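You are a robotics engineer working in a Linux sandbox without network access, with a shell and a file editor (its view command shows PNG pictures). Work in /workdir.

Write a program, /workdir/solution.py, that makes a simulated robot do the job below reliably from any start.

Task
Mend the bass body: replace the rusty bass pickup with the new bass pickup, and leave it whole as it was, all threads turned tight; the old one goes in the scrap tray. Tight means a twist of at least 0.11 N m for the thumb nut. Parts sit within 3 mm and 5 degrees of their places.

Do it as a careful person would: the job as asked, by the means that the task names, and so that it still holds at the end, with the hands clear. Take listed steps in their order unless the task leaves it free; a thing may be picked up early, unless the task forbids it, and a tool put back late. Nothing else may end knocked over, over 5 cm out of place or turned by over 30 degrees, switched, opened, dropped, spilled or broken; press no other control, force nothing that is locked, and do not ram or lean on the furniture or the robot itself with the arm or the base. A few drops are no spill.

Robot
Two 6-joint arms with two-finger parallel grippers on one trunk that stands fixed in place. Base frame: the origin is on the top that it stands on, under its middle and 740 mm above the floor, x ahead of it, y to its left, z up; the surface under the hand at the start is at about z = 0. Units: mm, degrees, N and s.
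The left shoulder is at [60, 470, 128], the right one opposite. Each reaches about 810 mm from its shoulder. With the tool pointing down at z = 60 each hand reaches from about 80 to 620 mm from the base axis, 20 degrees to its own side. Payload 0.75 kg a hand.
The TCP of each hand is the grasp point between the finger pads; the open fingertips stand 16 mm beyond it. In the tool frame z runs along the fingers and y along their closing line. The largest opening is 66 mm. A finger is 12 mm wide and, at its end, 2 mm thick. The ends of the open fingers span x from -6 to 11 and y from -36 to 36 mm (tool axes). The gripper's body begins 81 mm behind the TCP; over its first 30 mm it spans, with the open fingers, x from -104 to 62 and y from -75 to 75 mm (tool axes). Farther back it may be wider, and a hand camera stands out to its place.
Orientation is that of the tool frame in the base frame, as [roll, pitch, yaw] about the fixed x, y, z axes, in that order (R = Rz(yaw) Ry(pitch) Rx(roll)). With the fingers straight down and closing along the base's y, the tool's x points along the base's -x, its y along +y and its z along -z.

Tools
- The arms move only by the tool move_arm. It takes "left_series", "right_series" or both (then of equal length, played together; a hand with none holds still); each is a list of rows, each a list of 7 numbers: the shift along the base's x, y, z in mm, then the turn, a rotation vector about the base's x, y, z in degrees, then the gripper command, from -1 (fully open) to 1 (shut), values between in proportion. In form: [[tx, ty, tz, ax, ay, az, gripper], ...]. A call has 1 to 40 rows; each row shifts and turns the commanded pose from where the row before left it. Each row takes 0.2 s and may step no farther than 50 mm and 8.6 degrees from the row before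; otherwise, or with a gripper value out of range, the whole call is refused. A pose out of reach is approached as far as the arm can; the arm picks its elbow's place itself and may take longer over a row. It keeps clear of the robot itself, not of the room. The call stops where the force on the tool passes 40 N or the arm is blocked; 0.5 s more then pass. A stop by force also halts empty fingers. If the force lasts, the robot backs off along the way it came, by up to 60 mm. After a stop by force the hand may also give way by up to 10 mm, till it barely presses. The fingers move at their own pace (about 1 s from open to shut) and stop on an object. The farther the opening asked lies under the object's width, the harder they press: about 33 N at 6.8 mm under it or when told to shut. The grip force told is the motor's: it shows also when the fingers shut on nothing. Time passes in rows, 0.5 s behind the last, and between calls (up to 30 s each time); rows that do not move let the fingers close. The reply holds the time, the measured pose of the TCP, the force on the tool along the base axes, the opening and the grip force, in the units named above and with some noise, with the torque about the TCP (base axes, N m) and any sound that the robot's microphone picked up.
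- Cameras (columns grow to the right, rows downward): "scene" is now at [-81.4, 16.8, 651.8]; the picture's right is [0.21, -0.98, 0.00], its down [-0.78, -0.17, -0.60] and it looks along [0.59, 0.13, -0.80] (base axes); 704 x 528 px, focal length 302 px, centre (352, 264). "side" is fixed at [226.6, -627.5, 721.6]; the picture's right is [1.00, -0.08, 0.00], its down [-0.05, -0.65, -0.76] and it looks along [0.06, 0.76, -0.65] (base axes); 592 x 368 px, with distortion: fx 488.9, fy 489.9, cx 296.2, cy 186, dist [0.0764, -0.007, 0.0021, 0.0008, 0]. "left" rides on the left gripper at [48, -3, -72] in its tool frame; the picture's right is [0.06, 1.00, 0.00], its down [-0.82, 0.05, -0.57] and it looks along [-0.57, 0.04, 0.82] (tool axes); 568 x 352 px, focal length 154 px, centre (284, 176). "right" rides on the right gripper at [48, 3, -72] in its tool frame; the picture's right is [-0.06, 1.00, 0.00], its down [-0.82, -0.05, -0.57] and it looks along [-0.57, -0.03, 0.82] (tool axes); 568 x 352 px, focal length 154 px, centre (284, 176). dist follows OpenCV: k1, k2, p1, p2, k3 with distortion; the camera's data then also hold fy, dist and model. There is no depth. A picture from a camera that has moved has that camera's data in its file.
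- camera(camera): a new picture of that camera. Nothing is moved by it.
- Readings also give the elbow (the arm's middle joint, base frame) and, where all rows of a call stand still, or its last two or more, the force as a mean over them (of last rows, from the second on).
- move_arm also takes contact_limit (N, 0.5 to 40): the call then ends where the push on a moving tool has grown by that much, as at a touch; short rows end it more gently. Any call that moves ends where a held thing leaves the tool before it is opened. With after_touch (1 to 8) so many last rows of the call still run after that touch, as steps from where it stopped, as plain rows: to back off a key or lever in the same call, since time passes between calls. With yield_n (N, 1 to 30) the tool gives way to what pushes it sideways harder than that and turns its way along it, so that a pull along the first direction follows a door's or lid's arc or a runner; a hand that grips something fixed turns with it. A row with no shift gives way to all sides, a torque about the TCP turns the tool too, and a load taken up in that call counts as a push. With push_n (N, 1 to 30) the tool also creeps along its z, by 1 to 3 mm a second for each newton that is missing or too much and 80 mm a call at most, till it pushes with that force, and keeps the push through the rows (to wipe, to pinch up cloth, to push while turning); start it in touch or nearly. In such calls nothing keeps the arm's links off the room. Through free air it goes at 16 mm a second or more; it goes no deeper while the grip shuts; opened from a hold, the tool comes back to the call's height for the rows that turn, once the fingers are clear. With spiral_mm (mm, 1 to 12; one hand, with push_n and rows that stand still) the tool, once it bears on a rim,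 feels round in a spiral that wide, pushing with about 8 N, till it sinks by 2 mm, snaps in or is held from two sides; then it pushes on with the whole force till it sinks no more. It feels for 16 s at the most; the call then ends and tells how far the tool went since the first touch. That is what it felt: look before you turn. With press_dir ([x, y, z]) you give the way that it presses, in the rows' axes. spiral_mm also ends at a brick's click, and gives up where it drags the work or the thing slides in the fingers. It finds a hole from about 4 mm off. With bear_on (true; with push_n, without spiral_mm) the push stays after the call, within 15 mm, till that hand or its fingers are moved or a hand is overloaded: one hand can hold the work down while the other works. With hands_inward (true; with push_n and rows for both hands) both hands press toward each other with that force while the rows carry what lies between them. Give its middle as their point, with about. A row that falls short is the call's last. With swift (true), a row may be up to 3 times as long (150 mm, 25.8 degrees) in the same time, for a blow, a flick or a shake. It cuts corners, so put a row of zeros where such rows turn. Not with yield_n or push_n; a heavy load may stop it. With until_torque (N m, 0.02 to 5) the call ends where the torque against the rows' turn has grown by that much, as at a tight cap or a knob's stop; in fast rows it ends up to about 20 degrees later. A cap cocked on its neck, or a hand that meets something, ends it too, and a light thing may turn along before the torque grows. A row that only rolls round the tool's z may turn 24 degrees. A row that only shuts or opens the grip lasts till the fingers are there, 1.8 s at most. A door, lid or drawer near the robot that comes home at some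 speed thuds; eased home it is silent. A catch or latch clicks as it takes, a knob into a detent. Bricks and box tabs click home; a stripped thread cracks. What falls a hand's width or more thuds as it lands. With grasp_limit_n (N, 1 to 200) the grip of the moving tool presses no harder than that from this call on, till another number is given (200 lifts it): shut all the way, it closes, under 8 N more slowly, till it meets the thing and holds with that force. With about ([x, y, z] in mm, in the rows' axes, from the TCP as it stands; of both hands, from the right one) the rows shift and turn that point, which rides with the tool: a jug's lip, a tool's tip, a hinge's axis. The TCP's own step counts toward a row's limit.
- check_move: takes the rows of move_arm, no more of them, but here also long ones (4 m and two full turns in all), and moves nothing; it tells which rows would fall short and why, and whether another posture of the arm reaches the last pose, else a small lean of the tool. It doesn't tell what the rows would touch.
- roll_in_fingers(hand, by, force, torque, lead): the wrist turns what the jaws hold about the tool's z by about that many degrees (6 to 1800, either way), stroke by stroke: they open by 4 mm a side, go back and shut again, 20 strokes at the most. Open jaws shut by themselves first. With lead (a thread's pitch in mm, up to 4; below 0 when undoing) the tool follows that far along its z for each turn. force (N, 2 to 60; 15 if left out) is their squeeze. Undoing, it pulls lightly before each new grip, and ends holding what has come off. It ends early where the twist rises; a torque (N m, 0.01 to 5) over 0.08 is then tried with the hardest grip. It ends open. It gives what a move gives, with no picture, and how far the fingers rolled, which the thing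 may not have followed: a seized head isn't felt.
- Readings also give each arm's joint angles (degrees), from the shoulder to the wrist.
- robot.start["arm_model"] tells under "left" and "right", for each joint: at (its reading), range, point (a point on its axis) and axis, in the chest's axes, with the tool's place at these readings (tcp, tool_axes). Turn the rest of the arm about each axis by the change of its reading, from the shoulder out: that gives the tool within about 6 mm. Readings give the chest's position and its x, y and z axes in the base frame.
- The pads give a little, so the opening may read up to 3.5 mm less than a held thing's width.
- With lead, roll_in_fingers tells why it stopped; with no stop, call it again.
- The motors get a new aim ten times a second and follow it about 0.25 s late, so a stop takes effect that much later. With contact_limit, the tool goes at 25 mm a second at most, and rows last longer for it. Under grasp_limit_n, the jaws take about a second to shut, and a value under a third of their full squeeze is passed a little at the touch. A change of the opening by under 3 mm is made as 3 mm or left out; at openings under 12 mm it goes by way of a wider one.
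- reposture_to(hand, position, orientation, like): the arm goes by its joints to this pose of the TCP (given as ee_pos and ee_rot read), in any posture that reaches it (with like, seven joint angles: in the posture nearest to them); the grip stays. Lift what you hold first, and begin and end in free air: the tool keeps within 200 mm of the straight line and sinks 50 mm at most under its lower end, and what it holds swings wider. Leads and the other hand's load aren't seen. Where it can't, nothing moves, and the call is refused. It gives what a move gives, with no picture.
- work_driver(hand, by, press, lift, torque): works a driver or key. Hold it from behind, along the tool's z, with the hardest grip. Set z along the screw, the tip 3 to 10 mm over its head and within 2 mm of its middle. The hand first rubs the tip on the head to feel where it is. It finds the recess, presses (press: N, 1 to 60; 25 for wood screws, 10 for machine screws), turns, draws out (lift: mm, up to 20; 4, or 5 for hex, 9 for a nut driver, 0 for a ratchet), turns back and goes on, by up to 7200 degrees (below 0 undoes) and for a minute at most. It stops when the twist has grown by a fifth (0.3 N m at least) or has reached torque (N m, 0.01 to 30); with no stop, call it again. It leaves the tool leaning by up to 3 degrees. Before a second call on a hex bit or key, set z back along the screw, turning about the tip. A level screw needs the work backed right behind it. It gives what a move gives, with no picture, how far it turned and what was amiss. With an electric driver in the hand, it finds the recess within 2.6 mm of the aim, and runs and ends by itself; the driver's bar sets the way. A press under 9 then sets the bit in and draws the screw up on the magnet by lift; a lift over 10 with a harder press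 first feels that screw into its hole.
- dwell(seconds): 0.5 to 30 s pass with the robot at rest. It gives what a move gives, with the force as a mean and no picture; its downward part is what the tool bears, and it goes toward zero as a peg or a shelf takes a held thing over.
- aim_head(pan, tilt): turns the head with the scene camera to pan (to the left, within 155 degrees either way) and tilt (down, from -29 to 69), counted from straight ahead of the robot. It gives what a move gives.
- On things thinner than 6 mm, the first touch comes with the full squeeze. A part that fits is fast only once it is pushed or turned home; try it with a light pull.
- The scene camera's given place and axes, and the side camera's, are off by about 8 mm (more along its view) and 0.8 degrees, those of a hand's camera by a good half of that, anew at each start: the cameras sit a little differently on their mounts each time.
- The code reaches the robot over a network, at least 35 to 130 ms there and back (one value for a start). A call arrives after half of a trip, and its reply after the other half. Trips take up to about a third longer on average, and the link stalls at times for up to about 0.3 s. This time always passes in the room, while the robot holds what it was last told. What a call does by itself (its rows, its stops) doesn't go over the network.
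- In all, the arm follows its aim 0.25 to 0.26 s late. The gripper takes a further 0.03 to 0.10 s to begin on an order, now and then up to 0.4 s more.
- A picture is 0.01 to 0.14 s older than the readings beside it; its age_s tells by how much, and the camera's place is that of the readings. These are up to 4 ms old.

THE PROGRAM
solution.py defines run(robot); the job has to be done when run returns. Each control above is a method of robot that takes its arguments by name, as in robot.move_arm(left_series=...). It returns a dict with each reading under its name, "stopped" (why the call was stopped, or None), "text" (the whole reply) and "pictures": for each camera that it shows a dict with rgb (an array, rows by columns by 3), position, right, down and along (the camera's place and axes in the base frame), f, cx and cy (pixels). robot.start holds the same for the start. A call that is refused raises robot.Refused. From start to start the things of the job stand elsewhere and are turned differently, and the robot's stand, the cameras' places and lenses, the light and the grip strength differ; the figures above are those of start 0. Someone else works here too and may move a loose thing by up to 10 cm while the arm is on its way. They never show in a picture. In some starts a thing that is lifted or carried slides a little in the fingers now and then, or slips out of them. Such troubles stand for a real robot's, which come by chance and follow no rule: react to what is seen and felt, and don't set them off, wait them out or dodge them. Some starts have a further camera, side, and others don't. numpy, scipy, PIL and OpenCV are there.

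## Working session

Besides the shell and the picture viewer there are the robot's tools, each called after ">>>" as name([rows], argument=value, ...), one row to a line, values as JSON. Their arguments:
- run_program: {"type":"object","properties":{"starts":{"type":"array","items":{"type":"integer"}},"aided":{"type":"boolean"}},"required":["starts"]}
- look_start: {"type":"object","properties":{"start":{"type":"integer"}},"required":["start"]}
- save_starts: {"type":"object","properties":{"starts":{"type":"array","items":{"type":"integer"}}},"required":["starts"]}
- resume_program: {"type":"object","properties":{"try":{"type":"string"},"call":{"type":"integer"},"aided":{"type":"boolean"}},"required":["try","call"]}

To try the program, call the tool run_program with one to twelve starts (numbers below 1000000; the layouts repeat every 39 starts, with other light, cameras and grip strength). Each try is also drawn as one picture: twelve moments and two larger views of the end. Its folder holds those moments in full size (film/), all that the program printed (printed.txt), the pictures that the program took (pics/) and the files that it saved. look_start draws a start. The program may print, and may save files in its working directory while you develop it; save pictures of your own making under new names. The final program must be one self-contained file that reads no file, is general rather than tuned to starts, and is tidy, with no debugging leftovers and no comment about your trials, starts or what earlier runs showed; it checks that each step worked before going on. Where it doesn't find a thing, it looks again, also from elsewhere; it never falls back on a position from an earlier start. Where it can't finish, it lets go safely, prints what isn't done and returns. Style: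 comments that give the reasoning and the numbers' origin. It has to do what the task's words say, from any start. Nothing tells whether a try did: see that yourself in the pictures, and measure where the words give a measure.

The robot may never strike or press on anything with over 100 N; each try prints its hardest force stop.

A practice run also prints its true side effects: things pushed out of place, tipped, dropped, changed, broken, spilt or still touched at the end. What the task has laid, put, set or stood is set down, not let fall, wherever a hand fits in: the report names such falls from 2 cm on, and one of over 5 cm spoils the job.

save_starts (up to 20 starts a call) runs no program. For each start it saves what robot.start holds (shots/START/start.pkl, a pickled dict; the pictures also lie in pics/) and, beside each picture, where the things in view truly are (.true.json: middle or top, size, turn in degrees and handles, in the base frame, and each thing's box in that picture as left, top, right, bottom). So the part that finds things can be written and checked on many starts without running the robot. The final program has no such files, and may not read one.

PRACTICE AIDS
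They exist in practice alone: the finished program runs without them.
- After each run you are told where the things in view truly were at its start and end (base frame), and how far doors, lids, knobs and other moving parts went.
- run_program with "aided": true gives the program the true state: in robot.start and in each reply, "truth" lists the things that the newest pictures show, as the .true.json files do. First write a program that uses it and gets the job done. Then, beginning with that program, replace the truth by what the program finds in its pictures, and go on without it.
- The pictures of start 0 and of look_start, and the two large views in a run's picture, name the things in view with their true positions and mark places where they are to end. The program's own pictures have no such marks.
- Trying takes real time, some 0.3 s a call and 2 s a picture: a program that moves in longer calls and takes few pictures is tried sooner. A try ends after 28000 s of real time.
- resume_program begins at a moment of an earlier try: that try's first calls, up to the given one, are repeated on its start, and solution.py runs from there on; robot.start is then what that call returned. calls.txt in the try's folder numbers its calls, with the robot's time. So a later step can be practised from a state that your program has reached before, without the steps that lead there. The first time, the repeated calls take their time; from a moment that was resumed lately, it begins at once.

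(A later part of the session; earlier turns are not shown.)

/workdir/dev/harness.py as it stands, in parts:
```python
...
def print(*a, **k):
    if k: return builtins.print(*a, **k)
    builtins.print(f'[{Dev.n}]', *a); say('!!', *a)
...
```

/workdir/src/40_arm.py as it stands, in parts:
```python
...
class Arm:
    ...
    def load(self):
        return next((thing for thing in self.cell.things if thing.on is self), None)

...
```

>>> run_program(starts=[49,50,51,52,53,54,55,56,57,58,59,60])

```text
start 49: the program ran to its end; ended at 1103 s after 603 calls; force stops 0; side effects: none; picture: runs/041_start49/film.png
truly, at the start (base frame, mm): bass pickguard middle [326.0, -40.0, 49.0], turned -90.0 degrees; bass pickup middle [335.0, -70.0, 42.0], turned -90.0 degrees; bass pickup middle [370.0, 257.0, 14.0], turned -65.0 degrees; thumb nut middle [403.0, 51.0, 48.0], turned -90.0 degrees; thumb nut middle [263.0, -107.0, 48.0], turned -90.0 degrees; volume knob middle [253.0, 43.0, 53.0], turned -90.0 degrees; rusty bass pickup middle [335.0, 10.0, 42.0], turned -90.0 degrees; scrap tray top [68.0, 256.0, 4.0], turned -6.0 degrees; bass body middle [336.0, -23.0, 27.0], turned -90.0 degrees; bushing nut middle [275.0, -275.0, 20.0], turned -90.0 degrees; string retainer middle [321.0, -275.0, 14.0], turned 180.0 degrees; bushing nut middle [225.0, -275.0, 20.0], turned -90.0 degrees; bass body leaflet middle [609.0, -60.0, 139.0], turned -96.0 degrees; parts board middle [295.0, -305.0, 10.0], turned -90.0 degrees; string nut middle [365.0, -305.0, 18.0], turned 0.0 degrees; bushing nut middle [275.0, -330.0, 20.0], turned -90.0 degrees
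truly, at the end (base frame, mm): bass pickguard middle [321.0, -41.0, 49.0], turned -89.0 degrees; bass pickup middle [332.0, -71.0, 42.0], turned -88.0 degrees; bass pickup middle [329.0, 9.0, 42.0], turned -88.0 degrees; thumb nut middle [397.0, 52.0, 48.0], turned -56.0 degrees; thumb nut middle [261.0, -109.0, 48.0], turned -35.0 degrees; volume knob middle [247.0, 40.0, 53.0], turned -88.0 degrees; rusty bass pickup middle [67.0, 263.0, 18.0], turned 174.0 degrees; scrap tray top [68.0, 256.0, 4.0], turned -6.0 degrees; bushing nut middle [225.0, -275.0, 20.0], turned -90.0 degrees; bushing nut middle [275.0, -275.0, 20.0], turned -90.0 degrees; bushing nut middle [225.0, -330.0, 20.0], turned -90.0 degrees; bushing nut middle [275.0, -330.0, 20.0], turned -90.0 degrees; string retainer middle [321.0, -275.0, 14.0], turned 180.0 degrees; parts board middle [295.0, -305.0, 10.0], turned -90.0 degrees; truss rod cover middle [321.0, -329.0, 17.0], turned -90.0 degrees; string nut middle [365.0, -305.0, 18.0], turned 0.0 degrees
thumb nut tightened with 0.24 N m
thumb nut tightened with 0.24 N m
The bass has its new pickup and is whole again.

start 50: the program ran to its end; ended at 1266 s after 665 calls; force stops 0; side effects: none; picture: runs/041_start50/film.png
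truly, at the start (base frame, mm): bass pickguard middle [326.0, -40.0, 49.0], turned -90.0 degrees; bass pickup middle [335.0, -70.0, 42.0], turned -90.0 degrees; bass pickup middle [504.0, 231.0, 14.0], turned -27.0 degrees; thumb nut middle [403.0, 51.0, 48.0], turned -90.0 degrees; thumb nut middle [263.0, -107.0, 48.0], turned -90.0 degrees; volume knob middle [253.0, 43.0, 53.0], turned -90.0 degrees; rusty bass pickup middle [335.0, 10.0, 42.0], turned -90.0 degrees; scrap tray top [111.0, 254.0, 4.0], turned 90.0 degrees; bass body middle [336.0, -23.0, 27.0], turned -90.0 degrees; string retainer middle [321.0, -275.0, 14.0], turned 180.0 degrees; bushing nut middle [275.0, -275.0, 20.0], turned -90.0 degrees; bushing nut middle [225.0, -275.0, 20.0], turned -90.0 degrees; string nut middle [365.0, -305.0, 18.0], turned 0.0 degrees; parts board middle [295.0, -305.0, 10.0], turned -90.0 degrees; bass body leaflet middle [639.0, -65.0, 139.0], turned -91.0 degrees; truss rod cover middle [321.0, -329.0, 17.0], turned -90.0 degrees
truly, at the end (base frame, mm): bass pickguard middle [325.0, -41.0, 49.0], turned -90.0 degrees; bass pickup middle [335.0, -71.0, 42.0], turned -90.0 degrees; bass pickup middle [334.0, 8.0, 42.0], turned 90.0 degrees; thumb nut middle [402.0, 50.0, 48.0], turned -51.0 degrees; thumb nut middle [263.0, -109.0, 48.0], turned -41.0 degrees; volume knob middle [253.0, 41.0, 53.0], turned -96.0 degrees; rusty bass pickup middle [113.0, 254.0, 18.0], turned -91.0 degrees; scrap tray top [111.0, 254.0, 4.0], turned 90.0 degrees; bushing nut middle [275.0, -275.0, 20.0], turned -90.0 degrees; bushing nut middle [225.0, -275.0, 20.0], turned -90.0 degrees; bushing nut middle [275.0, -330.0, 20.0], turned -90.0 degrees; bushing nut middle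 [225.0, -330.0, 20.0], turned -90.0 degrees; string retainer middle [321.0, -275.0, 14.0], turned 180.0 degrees; truss rod cover middle [321.0, -329.0, 17.0], turned -90.0 degrees; parts board middle [295.0, -305.0, 10.0], turned -90.0 degrees; string nut middle [365.0, -305.0, 18.0], turned 0.0 degrees
the rusty pickup slipped out of the fingers; trying again
the new pickup is no longer where it was seen; trying again
the jaws missed the new pickup; trying again
the left hand finds no ground; trying again
thumb nut tightened with 0.26 N m
thumb nut tightened with 0.25 N m
The bass has its new pickup and is whole again.

start 51: the program ran to its end; ended at 1105 s after 586 calls; force stops 0; side effects: none; picture: runs/041_start51/film.png
truly, at the start (base frame, mm): bass pickguard middle [326.0, -40.0, 49.0], turned -90.0 degrees; bass pickup middle [335.0, -70.0, 42.0], turned -90.0 degrees; bass pickup middle [178.0, 282.0, 14.0], turned -64.0 degrees; thumb nut middle [403.0, 51.0, 48.0], turned -90.0 degrees; thumb nut middle [263.0, -107.0, 48.0], turned -90.0 degrees; volume knob middle [253.0, 43.0, 53.0], turned -90.0 degrees; rusty bass pickup middle [335.0, 10.0, 42.0], turned -90.0 degrees; scrap tray top [324.0, 278.0, 4.0], turned 30.0 degrees; bass body middle [336.0, -23.0, 27.0], turned -90.0 degrees; bass body leaflet middle [584.0, -129.0, 139.0], turned -88.0 degrees; string retainer middle [321.0, -275.0, 14.0], turned 180.0 degrees; bushing nut middle [275.0, -275.0, 20.0], turned -90.0 degrees; scrap tray middle [324.0, 278.0, 12.0], turned 30.0 degrees; bushing nut middle [225.0, -275.0, 20.0], turned -90.0 degrees; string nut middle [365.0, -305.0, 18.0], turned 0.0 degrees; parts board middle [295.0, -305.0, 10.0],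 turned -90.0 degrees
truly, at the end (base frame, mm): bass pickguard middle [323.0, -40.0, 49.0], turned -89.0 degrees; bass pickup middle [333.0, -71.0, 42.0], turned -90.0 degrees; bass pickup middle [332.0, 9.0, 42.0], turned -90.0 degrees; thumb nut middle [400.0, 51.0, 48.0], turned -53.0 degrees; thumb nut middle [262.0, -108.0, 48.0], turned -36.0 degrees; volume knob middle [250.0, 42.0, 53.0], turned -90.0 degrees; rusty bass pickup middle [321.0, 281.0, 18.0], turned -150.0 degrees; scrap tray top [324.0, 278.0, 4.0], turned 30.0 degrees; bushing nut middle [275.0, -275.0, 20.0], turned -90.0 degrees; bushing nut middle [225.0, -275.0, 20.0], turned -90.0 degrees; bushing nut middle [275.0, -330.0, 20.0], turned -90.0 degrees; bushing nut middle [225.0, -330.0, 20.0], turned -90.0 degrees; string retainer middle [321.0, -275.0, 14.0], turned 180.0 degrees; truss rod cover middle [321.0, -329.0, 17.0], turned -90.0 degrees; parts board middle [295.0, -305.0, 10.0], turned -90.0 degrees; scrap tray middle [324.0, 278.0, 12.0], turned 30.0 degrees
thumb nut tightened with 0.32 N m
thumb nut tightened with 0.24 N m
The bass has its new pickup and is whole again.

start 52: the program ran to its end; ended at 1102 s after 585 calls; force stops 0; side effects: none; picture: runs/041_start52/film.png
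truly, at the start (base frame, mm): bass pickguard middle [326.0, -40.0, 49.0], turned -90.0 degrees; bass pickup middle [335.0, -70.0, 42.0], turned -90.0 degrees; bass pickup middle [407.0, 406.0, 14.0], turned -35.0 degrees; thumb nut middle [403.0, 51.0, 48.0], turned -90.0 degrees; thumb nut middle [263.0, -107.0, 48.0], turned -90.0 degrees; volume knob middle [253.0, 43.0, 53.0], turned -90.0 degrees; rusty bass pickup middle [335.0, 10.0, 42.0], turned -90.0 degrees; scrap tray top [265.0, 251.0, 4.0], turned -67.0 degrees; bass body middle [336.0, -23.0, 27.0], turned -90.0 degrees; string retainer middle [321.0, -275.0, 14.0], turned 180.0 degrees; bushing nut middle [275.0, -275.0, 20.0], turned -90.0 degrees; scrap tray middle [265.0, 251.0, 12.0], turned -67.0 degrees; string nut middle [365.0, -305.0, 18.0], turned 0.0 degrees; bushing nut middle [225.0, -275.0, 20.0], turned -90.0 degrees; bass body leaflet middle [634.0, -77.0, 139.0], turned -88.0 degrees; parts board middle [295.0, -305.0, 10.0], turned -90.0 degrees
truly, at the end (base frame, mm): bass pickguard middle [321.0, -43.0, 49.0], turned -89.0 degrees; bass pickup middle [332.0, -72.0, 42.0], turned -89.0 degrees; bass pickup middle [330.0, 8.0, 42.0], turned -89.0 degrees; thumb nut middle [398.0, 50.0, 48.0], turned -52.0 degrees; thumb nut middle [261.0, -111.0, 48.0], turned -37.0 degrees; volume knob middle [248.0, 39.0, 53.0], turned -89.0 degrees; rusty bass pickup middle [261.0, 256.0, 18.0], turned -67.0 degrees; scrap tray top [265.0, 251.0, 4.0], turned -67.0 degrees; bushing nut middle [275.0, -275.0, 20.0], turned -90.0 degrees; bushing nut middle [225.0, -275.0, 20.0], turned -90.0 degrees; bushing nut middle [275.0, -330.0, 20.0], turned -90.0 degrees; bushing nut middle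 [225.0, -330.0, 20.0], turned -90.0 degrees; string retainer middle [321.0, -275.0, 14.0], turned 180.0 degrees; truss rod cover middle [321.0, -329.0, 17.0], turned -90.0 degrees; parts board middle [295.0, -305.0, 10.0], turned -90.0 degrees; scrap tray middle [265.0, 251.0, 12.0], turned -67.0 degrees
thumb nut tightened with 0.27 N m
thumb nut tightened with 0.25 N m
The bass has its new pickup and is whole again.

start 53: the program ran to its end; ended at 1164 s after 596 calls; force stops 0; side effects: none; picture: runs/041_start53/film.png
truly, at the start (base frame, mm): bass pickguard middle [326.0, -40.0, 49.0], turned -90.0 degrees; bass pickup middle [335.0, -70.0, 42.0], turned -90.0 degrees; bass pickup middle [331.0, 364.0, 14.0], turned 90.0 degrees; thumb nut middle [403.0, 51.0, 48.0], turned -90.0 degrees; thumb nut middle [263.0, -107.0, 48.0], turned -90.0 degrees; volume knob middle [253.0, 43.0, 53.0], turned -90.0 degrees; rusty bass pickup middle [335.0, 10.0, 42.0], turned -90.0 degrees; scrap tray top [272.0, 254.0, 4.0], turned 70.0 degrees; bass body middle [336.0, -23.0, 27.0], turned -90.0 degrees; scrap tray middle [272.0, 254.0, 12.0], turned 70.0 degrees; string retainer middle [321.0, -275.0, 14.0], turned 180.0 degrees; bushing nut middle [275.0, -275.0, 20.0], turned -90.0 degrees; bushing nut middle [225.0, -275.0, 20.0], turned -90.0 degrees; string nut middle [365.0, -305.0, 18.0], turned 0.0 degrees; bass body leaflet middle [603.0, 8.0, 139.0], turned -82.0 degrees; parts board middle [295.0, -305.0, 10.0], turned -90.0 degrees
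truly, at the end (base frame, mm): bass pickguard middle [322.0, -40.0, 49.0], turned -89.0 degrees; bass pickup middle [333.0, -71.0, 42.0], turned -89.0 degrees; bass pickup middle [332.0, 9.0, 42.0], turned 91.0 degrees; thumb nut middle [399.0, 52.0, 48.0], turned -57.0 degrees; thumb nut middle [262.0, -109.0, 48.0], turned -41.0 degrees; volume knob middle [249.0, 41.0, 53.0], turned -90.0 degrees; rusty bass pickup middle [269.0, 261.0, 18.0], turned -110.0 degrees; scrap tray top [272.0, 254.0, 4.0], turned 70.0 degrees; bushing nut middle [275.0, -275.0, 20.0], turned -90.0 degrees; bushing nut middle [225.0, -275.0, 20.0], turned -90.0 degrees; bushing nut middle [275.0, -330.0, 20.0], turned -90.0 degrees; bushing nut middle [225.0, -330.0, 20.0], turned -90.0 degrees; scrap tray middle [272.0, 254.0, 12.0], turned 70.0 degrees; string retainer middle [321.0, -275.0, 14.0], turned 180.0 degrees; parts board middle [295.0, -305.0, 10.0], turned -90.0 degrees; truss rod cover middle [321.0, -329.0, 17.0], turned -90.0 degrees
thumb nut tightened with 0.29 N m
thumb nut tightened with 0.28 N m
The bass has its new pickup and is whole again.

start 54: the program ran to its end; ended at 1112 s after 603 calls; force stops 0; side effects: none; picture: runs/041_start54/film.png
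truly, at the start (base frame, mm): bass pickguard middle [326.0, -40.0, 49.0], turned -90.0 degrees; bass pickup middle [335.0, -70.0, 42.0], turned -90.0 degrees; bass pickup middle [404.0, 418.0, 14.0], turned -46.0 degrees; thumb nut middle [403.0, 51.0, 48.0], turned -90.0 degrees; thumb nut middle [263.0, -107.0, 48.0], turned -90.0 degrees; volume knob middle [253.0, 43.0, 53.0], turned -90.0 degrees; rusty bass pickup middle [335.0, 10.0, 42.0], turned -90.0 degrees; scrap tray top [246.0, 287.0, 4.0], turned -124.0 degrees; bass body middle [336.0, -23.0, 27.0], turned -90.0 degrees; scrap tray middle [246.0, 287.0, 12.0], turned -124.0 degrees; bushing nut middle [275.0, -275.0, 20.0], turned -90.0 degrees; string retainer middle [321.0, -275.0, 14.0], turned 180.0 degrees; bushing nut middle [225.0, -275.0, 20.0], turned -90.0 degrees; bass body leaflet middle [609.0, -33.0, 139.0], turned -86.0 degrees; parts board middle [295.0, -305.0, 10.0], turned -90.0 degrees; string nut middle [365.0, -305.0, 18.0], turned 0.0 degrees
truly, at the end (base frame, mm): bass pickguard middle [324.0, -40.0, 49.0], turned -89.0 degrees; bass pickup middle [333.0, -72.0, 42.0], turned -89.0 degrees; bass pickup middle [332.0, 8.0, 42.0], turned -89.0 degrees; thumb nut middle [400.0, 50.0, 48.0], turned -59.0 degrees; thumb nut middle [262.0, -109.0, 48.0], turned -45.0 degrees; volume knob middle [250.0, 40.0, 53.0], turned -90.0 degrees; rusty bass pickup middle [244.0, 289.0, 18.0], turned -124.0 degrees; scrap tray top [246.0, 287.0, 4.0], turned -124.0 degrees; bushing nut middle [225.0, -275.0, 20.0], turned -90.0 degrees; bushing nut middle [275.0, -275.0, 20.0], turned -90.0 degrees; bushing nut middle [225.0, -330.0, 20.0], turned -90.0 degrees; bushing nut middle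 [275.0, -330.0, 20.0], turned -90.0 degrees; scrap tray middle [246.0, 287.0, 12.0], turned -124.0 degrees; string retainer middle [321.0, -275.0, 14.0], turned 180.0 degrees; parts board middle [295.0, -305.0, 10.0], turned -90.0 degrees; truss rod cover middle [321.0, -329.0, 17.0], turned -90.0 degrees
thumb nut tightened with 0.27 N m
thumb nut tightened with 0.27 N m
The bass has its new pickup and is whole again.

start 55: the program ran to its end; ended at 1155 s after 621 calls; force stops 0; side effects: none; picture: runs/041_start55/film.png
truly, at the start (base frame, mm): bass pickguard middle [326.0, -40.0, 49.0], turned -90.0 degrees; bass pickup middle [335.0, -70.0, 42.0], turned -90.0 degrees; bass pickup middle [383.0, 385.0, 14.0], turned 44.0 degrees; thumb nut middle [403.0, 51.0, 48.0], turned -90.0 degrees; thumb nut middle [263.0, -107.0, 48.0], turned -90.0 degrees; volume knob middle [253.0, 43.0, 53.0], turned -90.0 degrees; rusty bass pickup middle [335.0, 10.0, 42.0], turned -90.0 degrees; scrap tray top [252.0, 243.0, 4.0], turned -88.0 degrees; bass body middle [336.0, -23.0, 27.0], turned -90.0 degrees; scrap tray middle [252.0, 243.0, 12.0], turned -88.0 degrees; bushing nut middle [275.0, -275.0, 20.0], turned -90.0 degrees; string retainer middle [321.0, -275.0, 14.0], turned 180.0 degrees; bushing nut middle [225.0, -275.0, 20.0], turned -90.0 degrees; bass body leaflet middle [610.0, -49.0, 139.0], turned -100.0 degrees; parts board middle [295.0, -305.0, 10.0], turned -90.0 degrees; string nut middle [365.0, -305.0, 18.0], turned 0.0 degrees
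truly, at the end (base frame, mm): bass pickguard middle [320.0, -55.0, 49.0], turned -88.0 degrees; bass pickup middle [331.0, -85.0, 42.0], turned -88.0 degrees; bass pickup middle [328.0, -5.0, 42.0], turned 92.0 degrees; thumb nut middle [394.0, 38.0, 48.0], turned -15.0 degrees; thumb nut middle [260.0, -125.0, 48.0], turned -35.0 degrees; volume knob middle [245.0, 25.0, 53.0], turned -90.0 degrees; rusty bass pickup middle [249.0, 246.0, 18.0], turned -88.0 degrees; scrap tray top [252.0, 243.0, 4.0], turned -88.0 degrees; bushing nut middle [225.0, -275.0, 20.0], turned -90.0 degrees; bushing nut middle [275.0, -275.0, 20.0], turned -90.0 degrees; bushing nut middle [225.0, -330.0, 20.0], turned -90.0 degrees; bushing nut middle [275.0, -330.0, 20.0], turned -90.0 degrees; scrap tray middle [252.0, 243.0, 12.0], turned -88.0 degrees; string retainer middle [321.0, -275.0, 14.0], turned 180.0 degrees; parts board middle [295.0, -305.0, 10.0], turned -90.0 degrees; truss rod cover middle [321.0, -329.0, 17.0], turned -90.0 degrees
the new pickup slipped out of the fingers; trying again
the thumb nut didn't go in; trying again
thumb nut tightened with 0.29 N m
thumb nut tightened with 0.29 N m
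The bass has its new pickup and is whole again.

start 56: the program ran to its end; ended at 1073 s after 597 calls; force stops 0; side effects: none; picture: runs/041_start56/film.png
truly, at the start (base frame, mm): bass pickguard middle [326.0, -40.0, 49.0], turned -90.0 degrees; bass pickup middle [335.0, -70.0, 42.0], turned -90.0 degrees; bass pickup middle [382.0, 230.0, 14.0], turned -153.0 degrees; thumb nut middle [403.0, 51.0, 48.0], turned -90.0 degrees; thumb nut middle [263.0, -107.0, 48.0], turned -90.0 degrees; volume knob middle [253.0, 43.0, 53.0], turned -90.0 degrees; rusty bass pickup middle [335.0, 10.0, 42.0], turned -90.0 degrees; scrap tray top [103.0, 152.0, 4.0], turned -84.0 degrees; bass body middle [336.0, -22.0, 27.0], turned -90.0 degrees; bushing nut middle [275.0, -275.0, 20.0], turned -90.0 degrees; bushing nut middle [225.0, -275.0, 20.0], turned -90.0 degrees; string retainer middle [321.0, -275.0, 14.0], turned -180.0 degrees; parts board middle [295.0, -305.0, 10.0], turned -90.0 degrees; string nut middle [365.0, -305.0, 18.0], turned 0.0 degrees; bushing nut middle [275.0, -330.0, 20.0], turned -90.0 degrees; truss rod cover middle [321.0, -328.0, 17.0], turned -90.0 degrees
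truly, at the end (base frame, mm): bass pickguard middle [323.0, -42.0, 49.0], turned -89.0 degrees; bass pickup middle [333.0, -72.0, 42.0], turned -89.0 degrees; bass pickup middle [332.0, 8.0, 42.0], turned -89.0 degrees; thumb nut middle [399.0, 50.0, 48.0], turned -58.0 degrees; thumb nut middle [262.0, -111.0, 48.0], turned -40.0 degrees; volume knob middle [249.0, 39.0, 53.0], turned -89.0 degrees; rusty bass pickup middle [102.0, 159.0, 18.0], turned 96.0 degrees; scrap tray top [103.0, 152.0, 4.0], turned -84.0 degrees; bushing nut middle [275.0, -275.0, 20.0], turned -90.0 degrees; bushing nut middle [225.0, -275.0, 20.0], turned -90.0 degrees; bushing nut middle [275.0, -330.0, 20.0], turned -90.0 degrees; bushing nut middle [225.0, -330.0, 20.0], turned -90.0 degrees; string retainer middle [321.0, -275.0, 14.0], turned -180.0 degrees; truss rod cover middle [321.0, -328.0, 17.0], turned -90.0 degrees; parts board middle [295.0, -305.0, 10.0], turned -90.0 degrees; string nut middle [365.0, -305.0, 18.0], turned 0.0 degrees
thumb nut tightened with 0.29 N m
thumb nut tightened with 0.26 N m
The bass has its new pickup and is whole again.

start 57: the program ran to its end; ended at 1096 s after 592 calls; force stops 0; side effects: none; picture: runs/041_start57/film.png
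truly, at the start (base frame, mm): bass pickguard middle [326.0, -40.0, 49.0], turned -90.0 degrees; bass pickup middle [335.0, -70.0, 42.0], turned -90.0 degrees; bass pickup middle [104.0, 248.0, 14.0], turned -78.0 degrees; thumb nut middle [403.0, 51.0, 48.0], turned -90.0 degrees; thumb nut middle [263.0, -107.0, 48.0], turned -90.0 degrees; volume knob middle [253.0, 43.0, 53.0], turned -90.0 degrees; rusty bass pickup middle [335.0, 10.0, 42.0], turned -90.0 degrees; scrap tray top [345.0, 260.0, 4.0], turned 58.0 degrees; bass body middle [336.0, -23.0, 27.0], turned -90.0 degrees; scrap tray middle [345.0, 260.0, 12.0], turned 58.0 degrees; string retainer middle [321.0, -275.0, 14.0], turned 180.0 degrees; bushing nut middle [275.0, -275.0, 20.0], turned -90.0 degrees; bushing nut middle [225.0, -275.0, 20.0], turned -90.0 degrees; string nut middle [365.0, -305.0, 18.0], turned 0.0 degrees; parts board middle [295.0, -305.0, 10.0], turned -90.0 degrees; truss rod cover middle [321.0, -329.0, 17.0], turned -90.0 degrees
truly, at the end (base frame, mm): bass pickguard middle [323.0, -43.0, 49.0], turned -89.0 degrees; bass pickup middle [333.0, -73.0, 42.0], turned -89.0 degrees; bass pickup middle [331.0, 7.0, 42.0], turned 91.0 degrees; thumb nut middle [399.0, 49.0, 48.0], turned -58.0 degrees; thumb nut middle [262.0, -111.0, 48.0], turned -38.0 degrees; volume knob middle [249.0, 39.0, 53.0], turned -91.0 degrees; rusty bass pickup middle [342.0, 264.0, 18.0], turned -122.0 degrees; scrap tray top [345.0, 260.0, 4.0], turned 58.0 degrees; bushing nut middle [275.0, -275.0, 20.0], turned -90.0 degrees; bushing nut middle [225.0, -275.0, 20.0], turned -90.0 degrees; bushing nut middle [275.0, -330.0, 20.0], turned -90.0 degrees; bushing nut middle [225.0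, -330.0, 20.0], turned -90.0 degrees; string retainer middle [321.0, -275.0, 14.0], turned 180.0 degrees; truss rod cover middle [321.0, -329.0, 17.0], turned -90.0 degrees; parts board middle [295.0, -305.0, 10.0], turned -90.0 degrees; string nut middle [365.0, -305.0, 18.0], turned 0.0 degrees
thumb nut tightened with 0.28 N m
thumb nut tightened with 0.25 N m
The bass has its new pickup and is whole again.

start 58: the program ran to its end; ended at 1110 s after 593 calls; force stops 0; side effects: none; picture: runs/041_start58/film.png
truly, at the start (base frame, mm): bass pickguard middle [326.0, -40.0, 49.0], turned -90.0 degrees; bass pickup middle [335.0, -70.0, 42.0], turned -90.0 degrees; bass pickup middle [228.0, 375.0, 14.0], turned 142.0 degrees; thumb nut middle [403.0, 51.0, 48.0], turned -90.0 degrees; thumb nut middle [263.0, -107.0, 48.0], turned -90.0 degrees; volume knob middle [253.0, 43.0, 53.0], turned -90.0 degrees; rusty bass pickup middle [335.0, 10.0, 42.0], turned -90.0 degrees; scrap tray top [354.0, 297.0, 4.0], turned -92.0 degrees; bass body middle [336.0, -22.0, 27.0], turned -90.0 degrees; scrap tray middle [354.0, 297.0, 12.0], turned -92.0 degrees; shipping label middle [280.0, 620.0, 75.0], turned -90.0 degrees; label feeder middle [306.0, 620.0, 38.0], turned -90.0 degrees; bushing nut middle [275.0, -275.0, 20.0], turned -90.0 degrees; string retainer middle [321.0, -275.0, 14.0], turned -180.0 degrees; bushing nut middle [225.0, -275.0, 20.0], turned -90.0 degrees; bass body leaflet middle [622.0, 47.0, 139.0], turned -86.0 degrees
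truly, at the end (base frame, mm): bass pickguard middle [319.0, -42.0, 49.0], turned -88.0 degrees; bass pickup middle [331.0, -72.0, 42.0], turned -88.0 degrees; bass pickup middle [327.0, 8.0, 42.0], turned 92.0 degrees; thumb nut middle [394.0, 52.0, 48.0], turned -55.0 degrees; thumb nut middle [260.0, -111.0, 48.0], turned -46.0 degrees; volume knob middle [244.0, 38.0, 53.0], turned -89.0 degrees; rusty bass pickup middle [352.0, 299.0, 18.0], turned -92.0 degrees; scrap tray top [354.0, 297.0, 4.0], turned -92.0 degrees; bushing nut middle [225.0, -275.0, 20.0], turned -90.0 degrees; bushing nut middle [275.0, -275.0, 20.0], turned -90.0 degrees; bushing nut middle [225.0, -330.0, 20.0], turned -90.0 degrees; bushing nut middle [275.0, -330.0, 20.0], turned -90.0 degrees; string retainer middle [321.0, -275.0, 14.0], turned -180.0 degrees; parts board middle [295.0, -305.0, 10.0], turned -90.0 degrees; truss rod cover middle [321.0, -328.0, 17.0], turned -90.0 degrees; string nut middle [365.0, -305.0, 18.0], turned 0.0 degrees
thumb nut tightened with 0.28 N m
thumb nut tightened with 0.27 N m
The bass has its new pickup and is whole again.

start 59: the program ran to its end; ended at 1156 s after 600 calls; force stops 0; side effects: none; picture: runs/041_start59/film.png
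truly, at the start (base frame, mm): bass pickguard middle [326.0, -40.0, 49.0], turned -90.0 degrees; bass pickup middle [335.0, -70.0, 42.0], turned -90.0 degrees; bass pickup middle [422.0, 293.0, 14.0], turned -40.0 degrees; thumb nut middle [403.0, 51.0, 48.0], turned -90.0 degrees; thumb nut middle [263.0, -107.0, 48.0], turned -90.0 degrees; volume knob middle [253.0, 43.0, 53.0], turned -90.0 degrees; rusty bass pickup middle [335.0, 10.0, 42.0], turned -90.0 degrees; scrap tray top [83.0, 179.0, 4.0], turned -100.0 degrees; bass body middle [336.0, -23.0, 27.0], turned -90.0 degrees; bass body leaflet middle [587.0, 69.0, 139.0], turned -92.0 degrees; string retainer middle [321.0, -275.0, 14.0], turned 180.0 degrees; bushing nut middle [275.0, -275.0, 20.0], turned -90.0 degrees; bushing nut middle [225.0, -275.0, 20.0], turned -90.0 degrees; string nut middle [365.0, -305.0, 18.0], turned 0.0 degrees; parts board middle [295.0, -305.0, 10.0], turned -90.0 degrees; truss rod cover middle [321.0, -329.0, 17.0], turned -90.0 degrees
truly, at the end (base frame, mm): bass pickguard middle [324.0, -40.0, 49.0], turned -90.0 degrees; bass pickup middle [333.0, -71.0, 42.0], turned -90.0 degrees; bass pickup middle [333.0, 9.0, 42.0], turned -90.0 degrees; thumb nut middle [401.0, 51.0, 48.0], turned -54.0 degrees; thumb nut middle [262.0, -109.0, 48.0], turned -38.0 degrees; volume knob middle [251.0, 41.0, 53.0], turned -90.0 degrees; rusty bass pickup middle [81.0, 185.0, 18.0], turned -101.0 degrees; scrap tray top [83.0, 179.0, 4.0], turned -100.0 degrees; bushing nut middle [225.0, -275.0, 20.0], turned -90.0 degrees; bushing nut middle [275.0, -275.0, 20.0], turned -90.0 degrees; bushing nut middle [225.0, -330.0, 20.0], turned -90.0 degrees; bushing nut middle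 [275.0, -330.0, 20.0], turned -90.0 degrees; string retainer middle [321.0, -275.0, 14.0], turned 180.0 degrees; parts board middle [295.0, -305.0, 10.0], turned -90.0 degrees; truss rod cover middle [321.0, -329.0, 17.0], turned -90.0 degrees; string nut middle [365.0, -305.0, 18.0], turned 0.0 degrees
thumb nut tightened with 0.27 N m
thumb nut tightened with 0.27 N m
The bass has its new pickup and is whole again.

start 60: the program ran to its end; ended at 1196 s after 621 calls; force stops 0; side effects: none; picture: runs/041_start60/film.png
truly, at the start (base frame, mm): bass pickguard middle [326.0, -40.0, 49.0], turned -90.0 degrees; bass pickup middle [335.0, -70.0, 42.0], turned -90.0 degrees; bass pickup middle [149.0, 147.0, 14.0], turned 1.0 degrees; thumb nut middle [403.0, 51.0, 48.0], turned -90.0 degrees; thumb nut middle [263.0, -107.0, 48.0], turned -90.0 degrees; volume knob middle [253.0, 43.0, 53.0], turned -90.0 degrees; rusty bass pickup middle [335.0, 10.0, 42.0], turned -90.0 degrees; scrap tray top [450.0, 267.0, 4.0], turned -52.0 degrees; bass body middle [336.0, -23.0, 27.0], turned -90.0 degrees; scrap tray middle [450.0, 267.0, 12.0], turned -52.0 degrees; string retainer middle [321.0, -275.0, 14.0], turned 180.0 degrees; bushing nut middle [275.0, -275.0, 20.0], turned -90.0 degrees; bushing nut middle [225.0, -275.0, 20.0], turned -90.0 degrees; string nut middle [365.0, -305.0, 18.0], turned 0.0 degrees; bass body leaflet middle [595.0, -107.0, 139.0], turned -93.0 degrees; parts board middle [295.0, -305.0, 10.0], turned -90.0 degrees
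truly, at the end (base frame, mm): bass pickguard middle [321.0, -44.0, 49.0], turned -87.0 degrees; bass pickup middle [331.0, -73.0, 42.0], turned -87.0 degrees; bass pickup middle [329.0, 6.0, 42.0], turned 92.0 degrees; thumb nut middle [394.0, 50.0, 48.0], turned -56.0 degrees; thumb nut middle [261.0, -113.0, 48.0], turned -36.0 degrees; volume knob middle [245.0, 36.0, 53.0], turned -88.0 degrees; rusty bass pickup middle [446.0, 267.0, 18.0], turned -52.0 degrees; scrap tray top [450.0, 267.0, 4.0], turned -52.0 degrees; bushing nut middle [275.0, -275.0, 20.0], turned -90.0 degrees; bushing nut middle [225.0, -275.0, 20.0], turned -90.0 degrees; bushing nut middle [275.0, -330.0, 20.0], turned -90.0 degrees; bushing nut middle [225.0, -330.0, 20.0], turned -90.0 degrees; string retainer middle [321.0, -275.0, 14.0], turned 180.0 degrees; parts board middle [295.0, -305.0, 10.0], turned -90.0 degrees; truss rod cover middle [321.0, -329.0, 17.0], turned -90.0 degrees; string nut middle [365.0, -305.0, 18.0], turned 0.0 degrees
thumb nut tightened with 0.28 N m
thumb nut tightened with 0.29 N m
The bass has its new pickup and is whole again.
```

```bash
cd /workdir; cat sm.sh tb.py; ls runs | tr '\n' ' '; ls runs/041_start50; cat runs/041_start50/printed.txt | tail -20
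```

```text
#!/bin/sh
# sm.sh RUN : printed + warnings per start
for d in /workdir/runs/$1_start*; do echo "## $(basename $d) calls $(grep -cE '^[0-9]+ [LR] ' $d/trace.txt) feel $(grep -c 'fit_in.feel' $d/trace.txt) timeouts $(grep -c 'feel.aim_at\|feel.feel\|force on the tool changed' $d/trace.txt) unsure $(grep -c UNSURE $d/trace.txt)"; sed 's/thumb nut tightened with/T/; s/; trying again//; s/The bass has its new pickup and is whole again/OK/' $d/printed.txt | tr '\n' ' ' | cut -c1-${2:-700}; echo; done
import pickle,sys,glob
D=pickle.load(open(glob.glob(f'/workdir/runs/{sys.argv[1]}*')[0]+'/log.pkl','rb')); name=sys.argv[2] if len(sys.argv)>2 else 'bass body'
last=None
for e in D['log']:
    tr=e.get('truth') if e['control']=='camera' else e['r'].get('truth')
    k=sorted((tuple(int(v) for v in t['centre']),int(t['yaw']),int(t['tilt'])) for t in tr or [] if t['name']==name)
    if k and k!=last: print(e['n'],*k,end='; '); last=k
print()
003_start0 004_start0 004_start1 004_start2 005_start0 006_start0 006_start2 007_start2 008_start0 009_start0 010_start0 011_start0 012_start0 013_start0 014_start0 015_start0 016_start0 017_start0 018_start0 019_start0 020_start0 021_start0 022_start0 023_start0 024_start0 025_start0 026_start0 027_start1 027_start11 027_start2 027_start25 027_start3 027_start4 027_start5 027_start7 028_start11 028_start25 028_start4 028_start7 029_start7 030_start7 031_start10 031_start12 031_start13 031_start14 031_start4 031_start6 031_start8 031_start9 032_start14 033_start15 033_start16 033_start17 033_start18 033_start19 033_start20 033_start21 033_start22 033_start23 033_start24 034_start26 034_start27 034_start28 034_start29 034_start30 034_start31 035_start30 036_start32 036_start33 036_start34 036_start35 036_start36 036_start37 036_start38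 037_start25 037_start26 037_start27 037_start28 037_start29 037_start30 037_start31 038_start1 038_start2 038_start3 038_start33 038_start38 038_start5 038_start7 039_start1 039_start12 039_start16 039_start2 039_start7 039_start9 040_start39 040_start40 040_start41 040_start42 040_start43 040_start44 040_start45 040_start46 040_start47 040_start48 041_start49 041_start50 041_start51 041_start52 041_start53 041_start54 041_start55 041_start56 041_start57 041_start58 041_start59 041_start60 calls.txt
film
film.png
pics
printed.txt
solution.py
the rusty pickup slipped out of the fingers; trying again
the new pickup is no longer where it was seen; trying again
the jaws missed the new pickup; trying again
the left hand finds no ground; trying again
thumb nut tightened with 0.26 N m
thumb nut tightened with 0.25 N m
The bass has its new pickup and is whole again.
```

View /workdir/runs/041_start50/film.png

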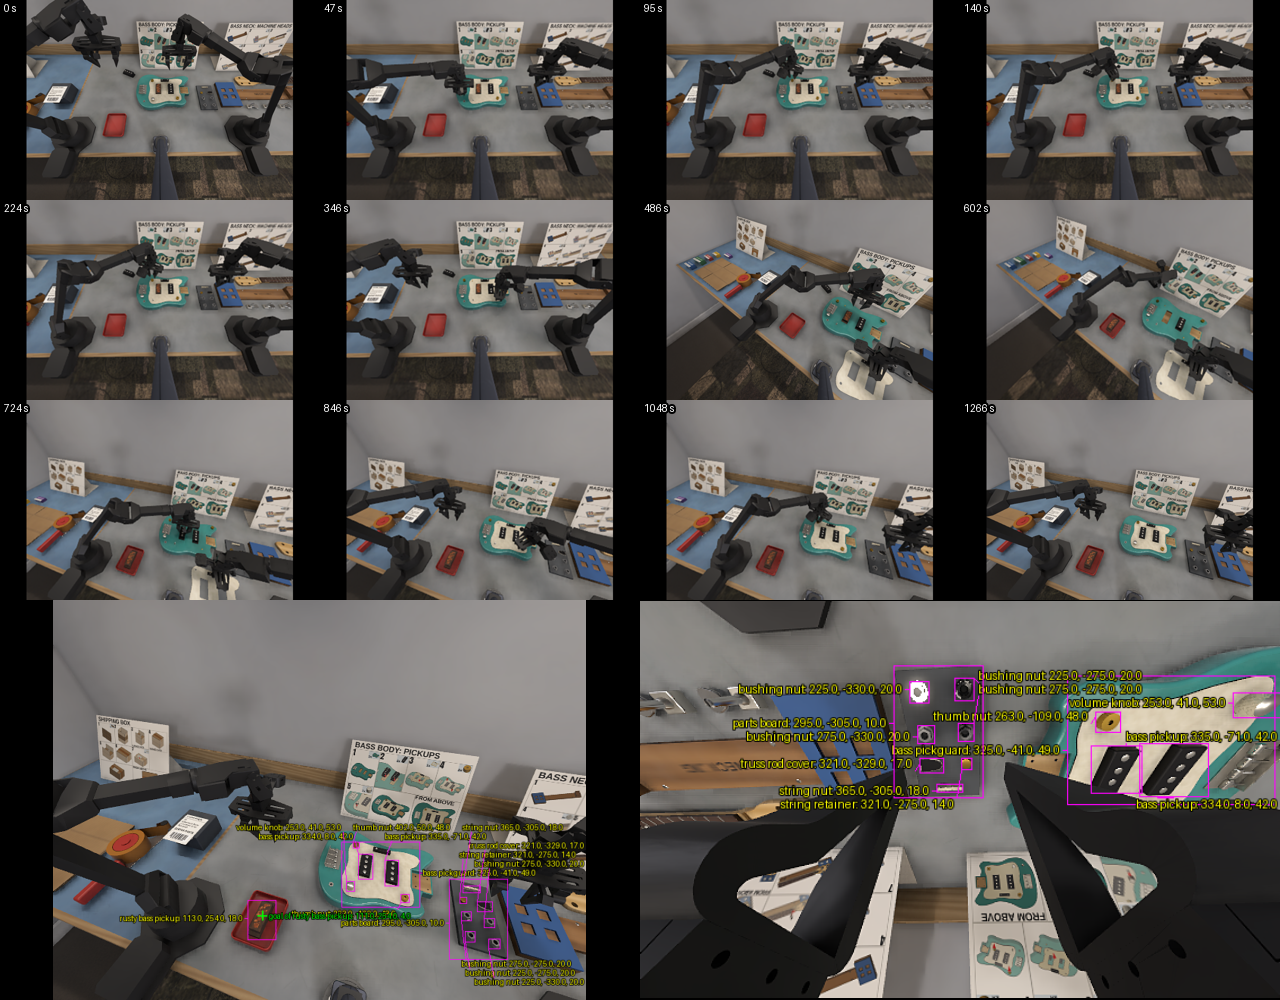

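```bash
cd /workdir && cat > /tmp/ky.py <<'E'
import pickle,sys,glob
for d in sorted(glob.glob('/workdir/runs/03[13678]_start*'))+sorted(glob.glob('/workdir/runs/028_start*')):
    try: D=pickle.load(open(d+'/log.pkl','rb'))
    except Exception as e: print(d,'ERR',e); continue
    last=None; out=[]; by=-90
    for e in D['log']:
        tr=e.get('truth') if e['control']=='camera' else e['r'].get('truth')
        if not tr: continue
        for t in tr:
            if t['name']=='bass body': by=t['yaw']
        for t in tr:
            if t['name']=='volume knob':
                k=round((t['yaw']-by+180)%360-180)
                if last is None or abs(k-last)>=2:
                    out.append(f"{e['n']}:{k}(z{t['centre'][2]:.0f})"); last=k
                fin=k
    print(d.split('/')[-1],' '.join(out),'END',fin,'/',D['log'][-1]['n'])
E
python3 /tmp/ky.py
```

```text
/workdir/runs/031_start10 ERR [Errno 2] No such file or directory: '/workdir/runs/031_start10/log.pkl'
/workdir/runs/031_start12 ERR [Errno 2] No such file or directory: '/workdir/runs/031_start12/log.pkl'
/workdir/runs/031_start13 ERR [Errno 2] No such file or directory: '/workdir/runs/031_start13/log.pkl'
/workdir/runs/031_start14 ERR [Errno 2] No such file or directory: '/workdir/runs/031_start14/log.pkl'
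/workdir/runs/031_start4 ERR [Errno 2] No such file or directory: '/workdir/runs/031_start4/log.pkl'
/workdir/runs/031_start6 ERR [Errno 2] No such file or directory: '/workdir/runs/031_start6/log.pkl'
/workdir/runs/031_start8 ERR [Errno 2] No such file or directory: '/workdir/runs/031_start8/log.pkl'
/workdir/runs/031_start9 ERR [Errno 2] No such file or directory: '/workdir/runs/031_start9/log.pkl'
033_start15 1:0(z53) END 1 / 582
033_start16 1:0(z53) END 0 / 586
033_start17 1:0(z53) END 1 / 602
033_start18 1:0(z53) END -1 / 581
033_start19 1:0(z53) END 0 / 616
033_start20 1:0(z53) END 1 / 629
033_start21 1:0(z53) END 0 / 621
033_start22 1:0(z53) 593:-2(z54) 595:-5(z54) END -6 / 616
033_start23 1:0(z53) END 0 / 607
033_start24 1:0(z53) END -1 / 608
036_start32 1:0(z53) 436:-2(z50) END -1 / 670
036_start33 1:0(z53) END 0 / 442
036_start34 1:0(z53) END -1 / 657
036_start35 1:0(z53) END 0 / 631
036_start36 1:0(z53) END -1 / 640
036_start37 1:0(z53) END 0 / 645
036_start38 1:0(z53) 359:2(z50) 409:0(z50) END 0 / 615
037_start25 1:0(z53) 589:-2(z54) END -1 / 610
037_start26 1:0(z53) END 0 / 631
037_start27 1:0(z53) END -1 / 621
037_start28 1:0(z53) END 0 / 640
037_start29 1:0(z53) 584:-7(z55) END -7 / 604
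037_start30 1:0(z53) END -1 / 605
037_start31 1:0(z53) END 1 / 600
038_start1 1:0(z53) 643:-2(z55) 655:1(z53) END 1 / 660
038_start2 1:0(z53) END -1 / 366
038_start3 1:0(z53) END 0 / 630
038_start33 1:0(z53) END -1 / 625
038_start38 1:0(z53) 664:-3(z55) END -3 / 681
038_start5 1:0(z53) 596:-10(z76) END -9 / 630
038_start7 1:0(z53) END -1 / 519
/workdir/runs/028_start11 ERR [Errno 2] No such file or directory: '/workdir/runs/028_start11/log.pkl'
/workdir/runs/028_start25 ERR [Errno 2] No such file or directory: '/workdir/runs/028_start25/log.pkl'
/workdir/runs/028_start4 ERR [Errno 2] No such file or directory: '/workdir/runs/028_start4/log.pkl'
/workdir/runs/028_start7 ERR [Errno 2] No such file or directory: '/workdir/runs/028_start7/log.pkl'
```

```bash
cd /workdir && cat tr.sh; python3 tb.py 033_start22 "volume knob" | tr ';' '\n' | tail -8; ./tr.sh 033_start22 574 602 200; echo; python3 tb.py 037_start29 "volume knob" | tr ';' '\n' | tail -6; ./tr.sh 037_start29 566 592 200
```

```text
#!/bin/sh
# tr.sh RUN_startS from to [width] [grep]
awk -v a=$2 -v b=$3 '{ if ($1+0>0) n=$1; else if ($1=="==") n=$2 } n>=a && n<=b' /workdir/runs/$1/trace.txt | sed 's/stopped in row/row/; s/the right tool went since the first touch/went/; s/the left tool went since the first touch/went/; s/ (left hand)//; s/ (right hand)//; s/row .: it sank and bears again, or is held from two sides/SANK/; s/ M-\?0\.0[0-9]* / /; s/\[0.0 0.0 0.0 0.0 0.0 0.0\]/[]/; s/ 0.0 0.0 0.0\]/]/' | grep -E "${5:-.}" | cut -c1-${4:-150}
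 597 ((251, 41, 55), -96, 0)
 606 ((251, 40, 54), -96, 0)
 607 ((251, 40, 54), -96, 1)
 609 ((251, 41, 54), -96, 1)
 610 ((251, 41, 54), -96, 2)
 611 ((251, 41, 53), -96, 2)
 612 ((251, 40, 53), -96, 0)
 
574 L take.go [-59.7 136.5 72.8|0.1 -0.8 -0.2] F[3 -4 -0] g35.7 
575   look [0.1 -0.3 0.1 0.1 0.1 -0.1] 220/275 
575   refit volume knob [-0.2 0.1 0.2] 50/60 
576 L take.go [-61.6 139.7 47.2|0.3 -0.6 0.3] F[-0 0 1] g35.7 
577   look [0.0 -0.2 0.1 0.0 -0.1 0.0] 183/205 
577   refit volume knob [-0.3 0.0 0.1] 52/60 
578 L take.settle [-60.6 138.2 47.2|0.0 -0.2 0.3] F[0 -1 -0] g35.7 
579 L take.settle [-58.9 138.9 45.7|0.0 0.1 -0.3] F[1 -1 0] g35.7 
580 L take.settle [-59.6 138.5 45.6|0.0 0.1 -0.3] F[0 -0 -0] g35.7 
581 L take.jaws [-60.4 137.7 45.6|-0.1 0.2 0.2] F[1 -2 0] g20.1 
582 L rise_to.go *[-61.3 136.3 65.5|-0.1 0.1 0.1] F[1 -1 -3] g20.1 
583 L bring.go *[-83.2 72.5 64.1|-0.1 0.3 0.2] F[-2 5 -1] g20.1 
584   look [0.0 -0.4 1.0 0.5 0.2 0.1] 282/357 
584   refit volume knob [-0.9 0.1 0.4] 23/30 
585 L fit_in.go *[-81.5 72.7 60.5|-0.1 0.2 -0.1] F[1 -1 1] g20.1 
586   look [-0.2 0.0 0.1 -0.1 0.0 0.1] 278/349 
586   refit volume knob [0.1 -0.1 -0.1] 24/30 
587 L fit_in.dip *[-82.0 73.5 56.6|0.1 -0.2 0.0] F[0 -2 7] g20.1 
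588 L fit_in.bear *[-82.0 73.5 56.6|0.1 -0.2 0.0] F[-0 -1 8] g20.1 
589 L fit_in.feel *[-83.7 72.8 46.2|-0.2 -0.2 -0.1] F[-1 1 1] g20.1 went: [-1.8, -0.7, -10.2] | SANK!
590 L knob_on.bear *[-83.6 72.8 45.8|-0.2 -0.2 0.0] F[-0 0 15] g20.1 
591 L knob_on.bear *[-83.6 72.8 45.7|-0.2 -0.1 0.0] F[1 -2 17] g20.1 
592 L knob_on.bear *[-83.7 73.1 45.6|-0.2 -0.1 0.0] F[1 -3 21] g20.1 
593 L knob_on.bear *[-83.7 73.0 44.2|-0.3 0.1 -0.1] F[1 -6 22] g20.1 
594 L knob_on.bear *[-83.7 72.8 42.9|-0.3 0.2 0.0] F[2 -3 22] g19.7 
595 L knob_on.bear *[-84.3 73.0 38.5|-0.2 0.3 -0.2] F[3 -7 26] g19.7 
596 L knob_on.bear *[-84.3 72.9 38.6|-0.2 0.3 -0.4] F[1 -2 10] g19.7 
597 L let_go.jaws [-84.3 72.7 43.5|-0.2 0.5 -0.2] F[-1 2 -0] g47.6 
598 L rise_to.go [-84.0 72.8 66.6|0.0 0.1 -0.2] F[0 -1 -1] g47.6 
599 L rise_to.go [-83.9 72.9 84.9|0.0 0.0 -0.2] F[-0 -1 -3] g47.6 
600 L travel.go [-83.7 72.7 79.9|-0.1 0.2 -0.3] F[0 -1 2] g47.6 
601 L press_knob.jaws [-83.6 73.2 78.6|-0.1 0.0 -0.3] F[-1 2 0] g0.0 
602   look [-0.3 0.0 -0.2 -0.1 -0.1 -0.2] 184/277 

 596 ((249, 39, 54), -96, 1)
 597 ((249, 40, 54), -96, 2)
 598 ((249, 40, 54), -96, 3)
 599 ((249, 40, 53), -96, 2)
 600 ((249, 40, 53), -96, 0)
 
566   look [-0.2 -0.2 0.4 0.2 -0.1 0.0] 238/280 
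566   refit volume knob [0.0 -0.2 0.2] 37/60 
567 L descend.go [-59.2 140.7 48.5|0.0 -0.1 0.4] F[0 -1 1] g36.0 
568   look [0.1 0.7 0.0 -0.6 0.0 0.1] 180/219 
568   refit volume knob [-0.6 0.4 0.3] 37/60 
569 L take.settle [-60.2 140.4 46.6|-0.1 0.8 0.2] F[1 -1 -0] g36.0 
570 L take.jaws [-59.9 139.8 46.3|-0.3 1.1 0.2] F[1 -2 2] g20.1 
571 L rise_to.go *[-59.0 139.0 64.1|-0.4 0.0 0.0] F[0 -2 -2] g20.1 
572 L bring.go *[-82.8 72.0 65.2|-0.1 0.2 0.1] F[-2 5 -1] g20.1 
573   look [0.5 -1.1 -0.7 0.5 -0.1 -0.1] 324/369 
573   refit volume knob [-0.1 0.1 -0.8] 24/30 
574 L fit_in.go *[-81.3 73.2 61.4|-0.3 0.1 0.0] F[3 -5 -0] g20.1 
575   look [0.0 -0.1 0.0 0.0 0.0 0.1] 315/362 
575   refit volume knob [-0.1 0.0 0.2] 23/30 
576 L fit_in.settle *[-81.3 72.6 60.5|-0.4 0.4 0.1] F[-0 -0 -1] g20.1 
577 L fit_in.dip *[-82.6 74.5 53.8|0.4 -0.1 0.2] F[-1 3 4] g20.1 
578 L fit_in.bear *[-82.6 74.4 53.8|0.4 -0.1 0.2] F[1 -2 8] g20.1 
579 L fit_in.feel *[-83.6 73.3 44.0|0.2 0.0 0.4] F[-0 2 2] g20.1 went: [-1.2, -1.3, -10.1] | SANK!
580 L knob_on.bear *[-83.4 73.0 43.4|0.2 0.1 0.4] F[1 -1 14] g20.1 
581 L knob_on.bear *[-83.4 73.0 43.1|0.2 0.2 0.4] F[0 -0 17] g20.1 
582 L knob_on.bear *[-83.5 73.0 43.0|0.2 0.2 0.4] F[0 0 21] g20.1 
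583 L knob_on.bear *[-83.4 72.9 43.3|0.3 0.2 0.5] F[0 2 12] g20.1 
584 L let_go.jaws [-84.2 74.6 44.5|0.2 0.7 0.8] F[-1 -0 1] g47.9 
585 L rise_to.go [-84.5 75.9 69.1|0.4 0.2 0.7] F[0 -1 -2] g47.9 
586 L rise_to.go [-84.0 74.6 74.6|0.1 0.8 0.8] F[0 -2 -2] g47.9 
587 L rise_to.go [-83.7 73.5 86.4|0.0 1.0 0.7] F[1 -1 -2] g47.9 
588 L travel.go [-82.2 74.4 82.1|-0.1 0.3 -0.1] F[-1 3 0] g47.9 
589 L press_knob.jaws [-82.4 74.0 81.8|0.0 0.3 0.0] F[-1 2 -0] g0.0 
590   look [0.2 -0.7 -0.1 -0.1 -0.1 0.1] 247/314 
591 L press_knob.settle [-78.6 72.5 72.9|-0.5 1.5 0.0] F[2 -2 1] g0.0 
592 L touch_down.dip [-79.3 74.3 64.5|-0.3 0.8 -0.1] F[-1 3 3] g0.0 
```

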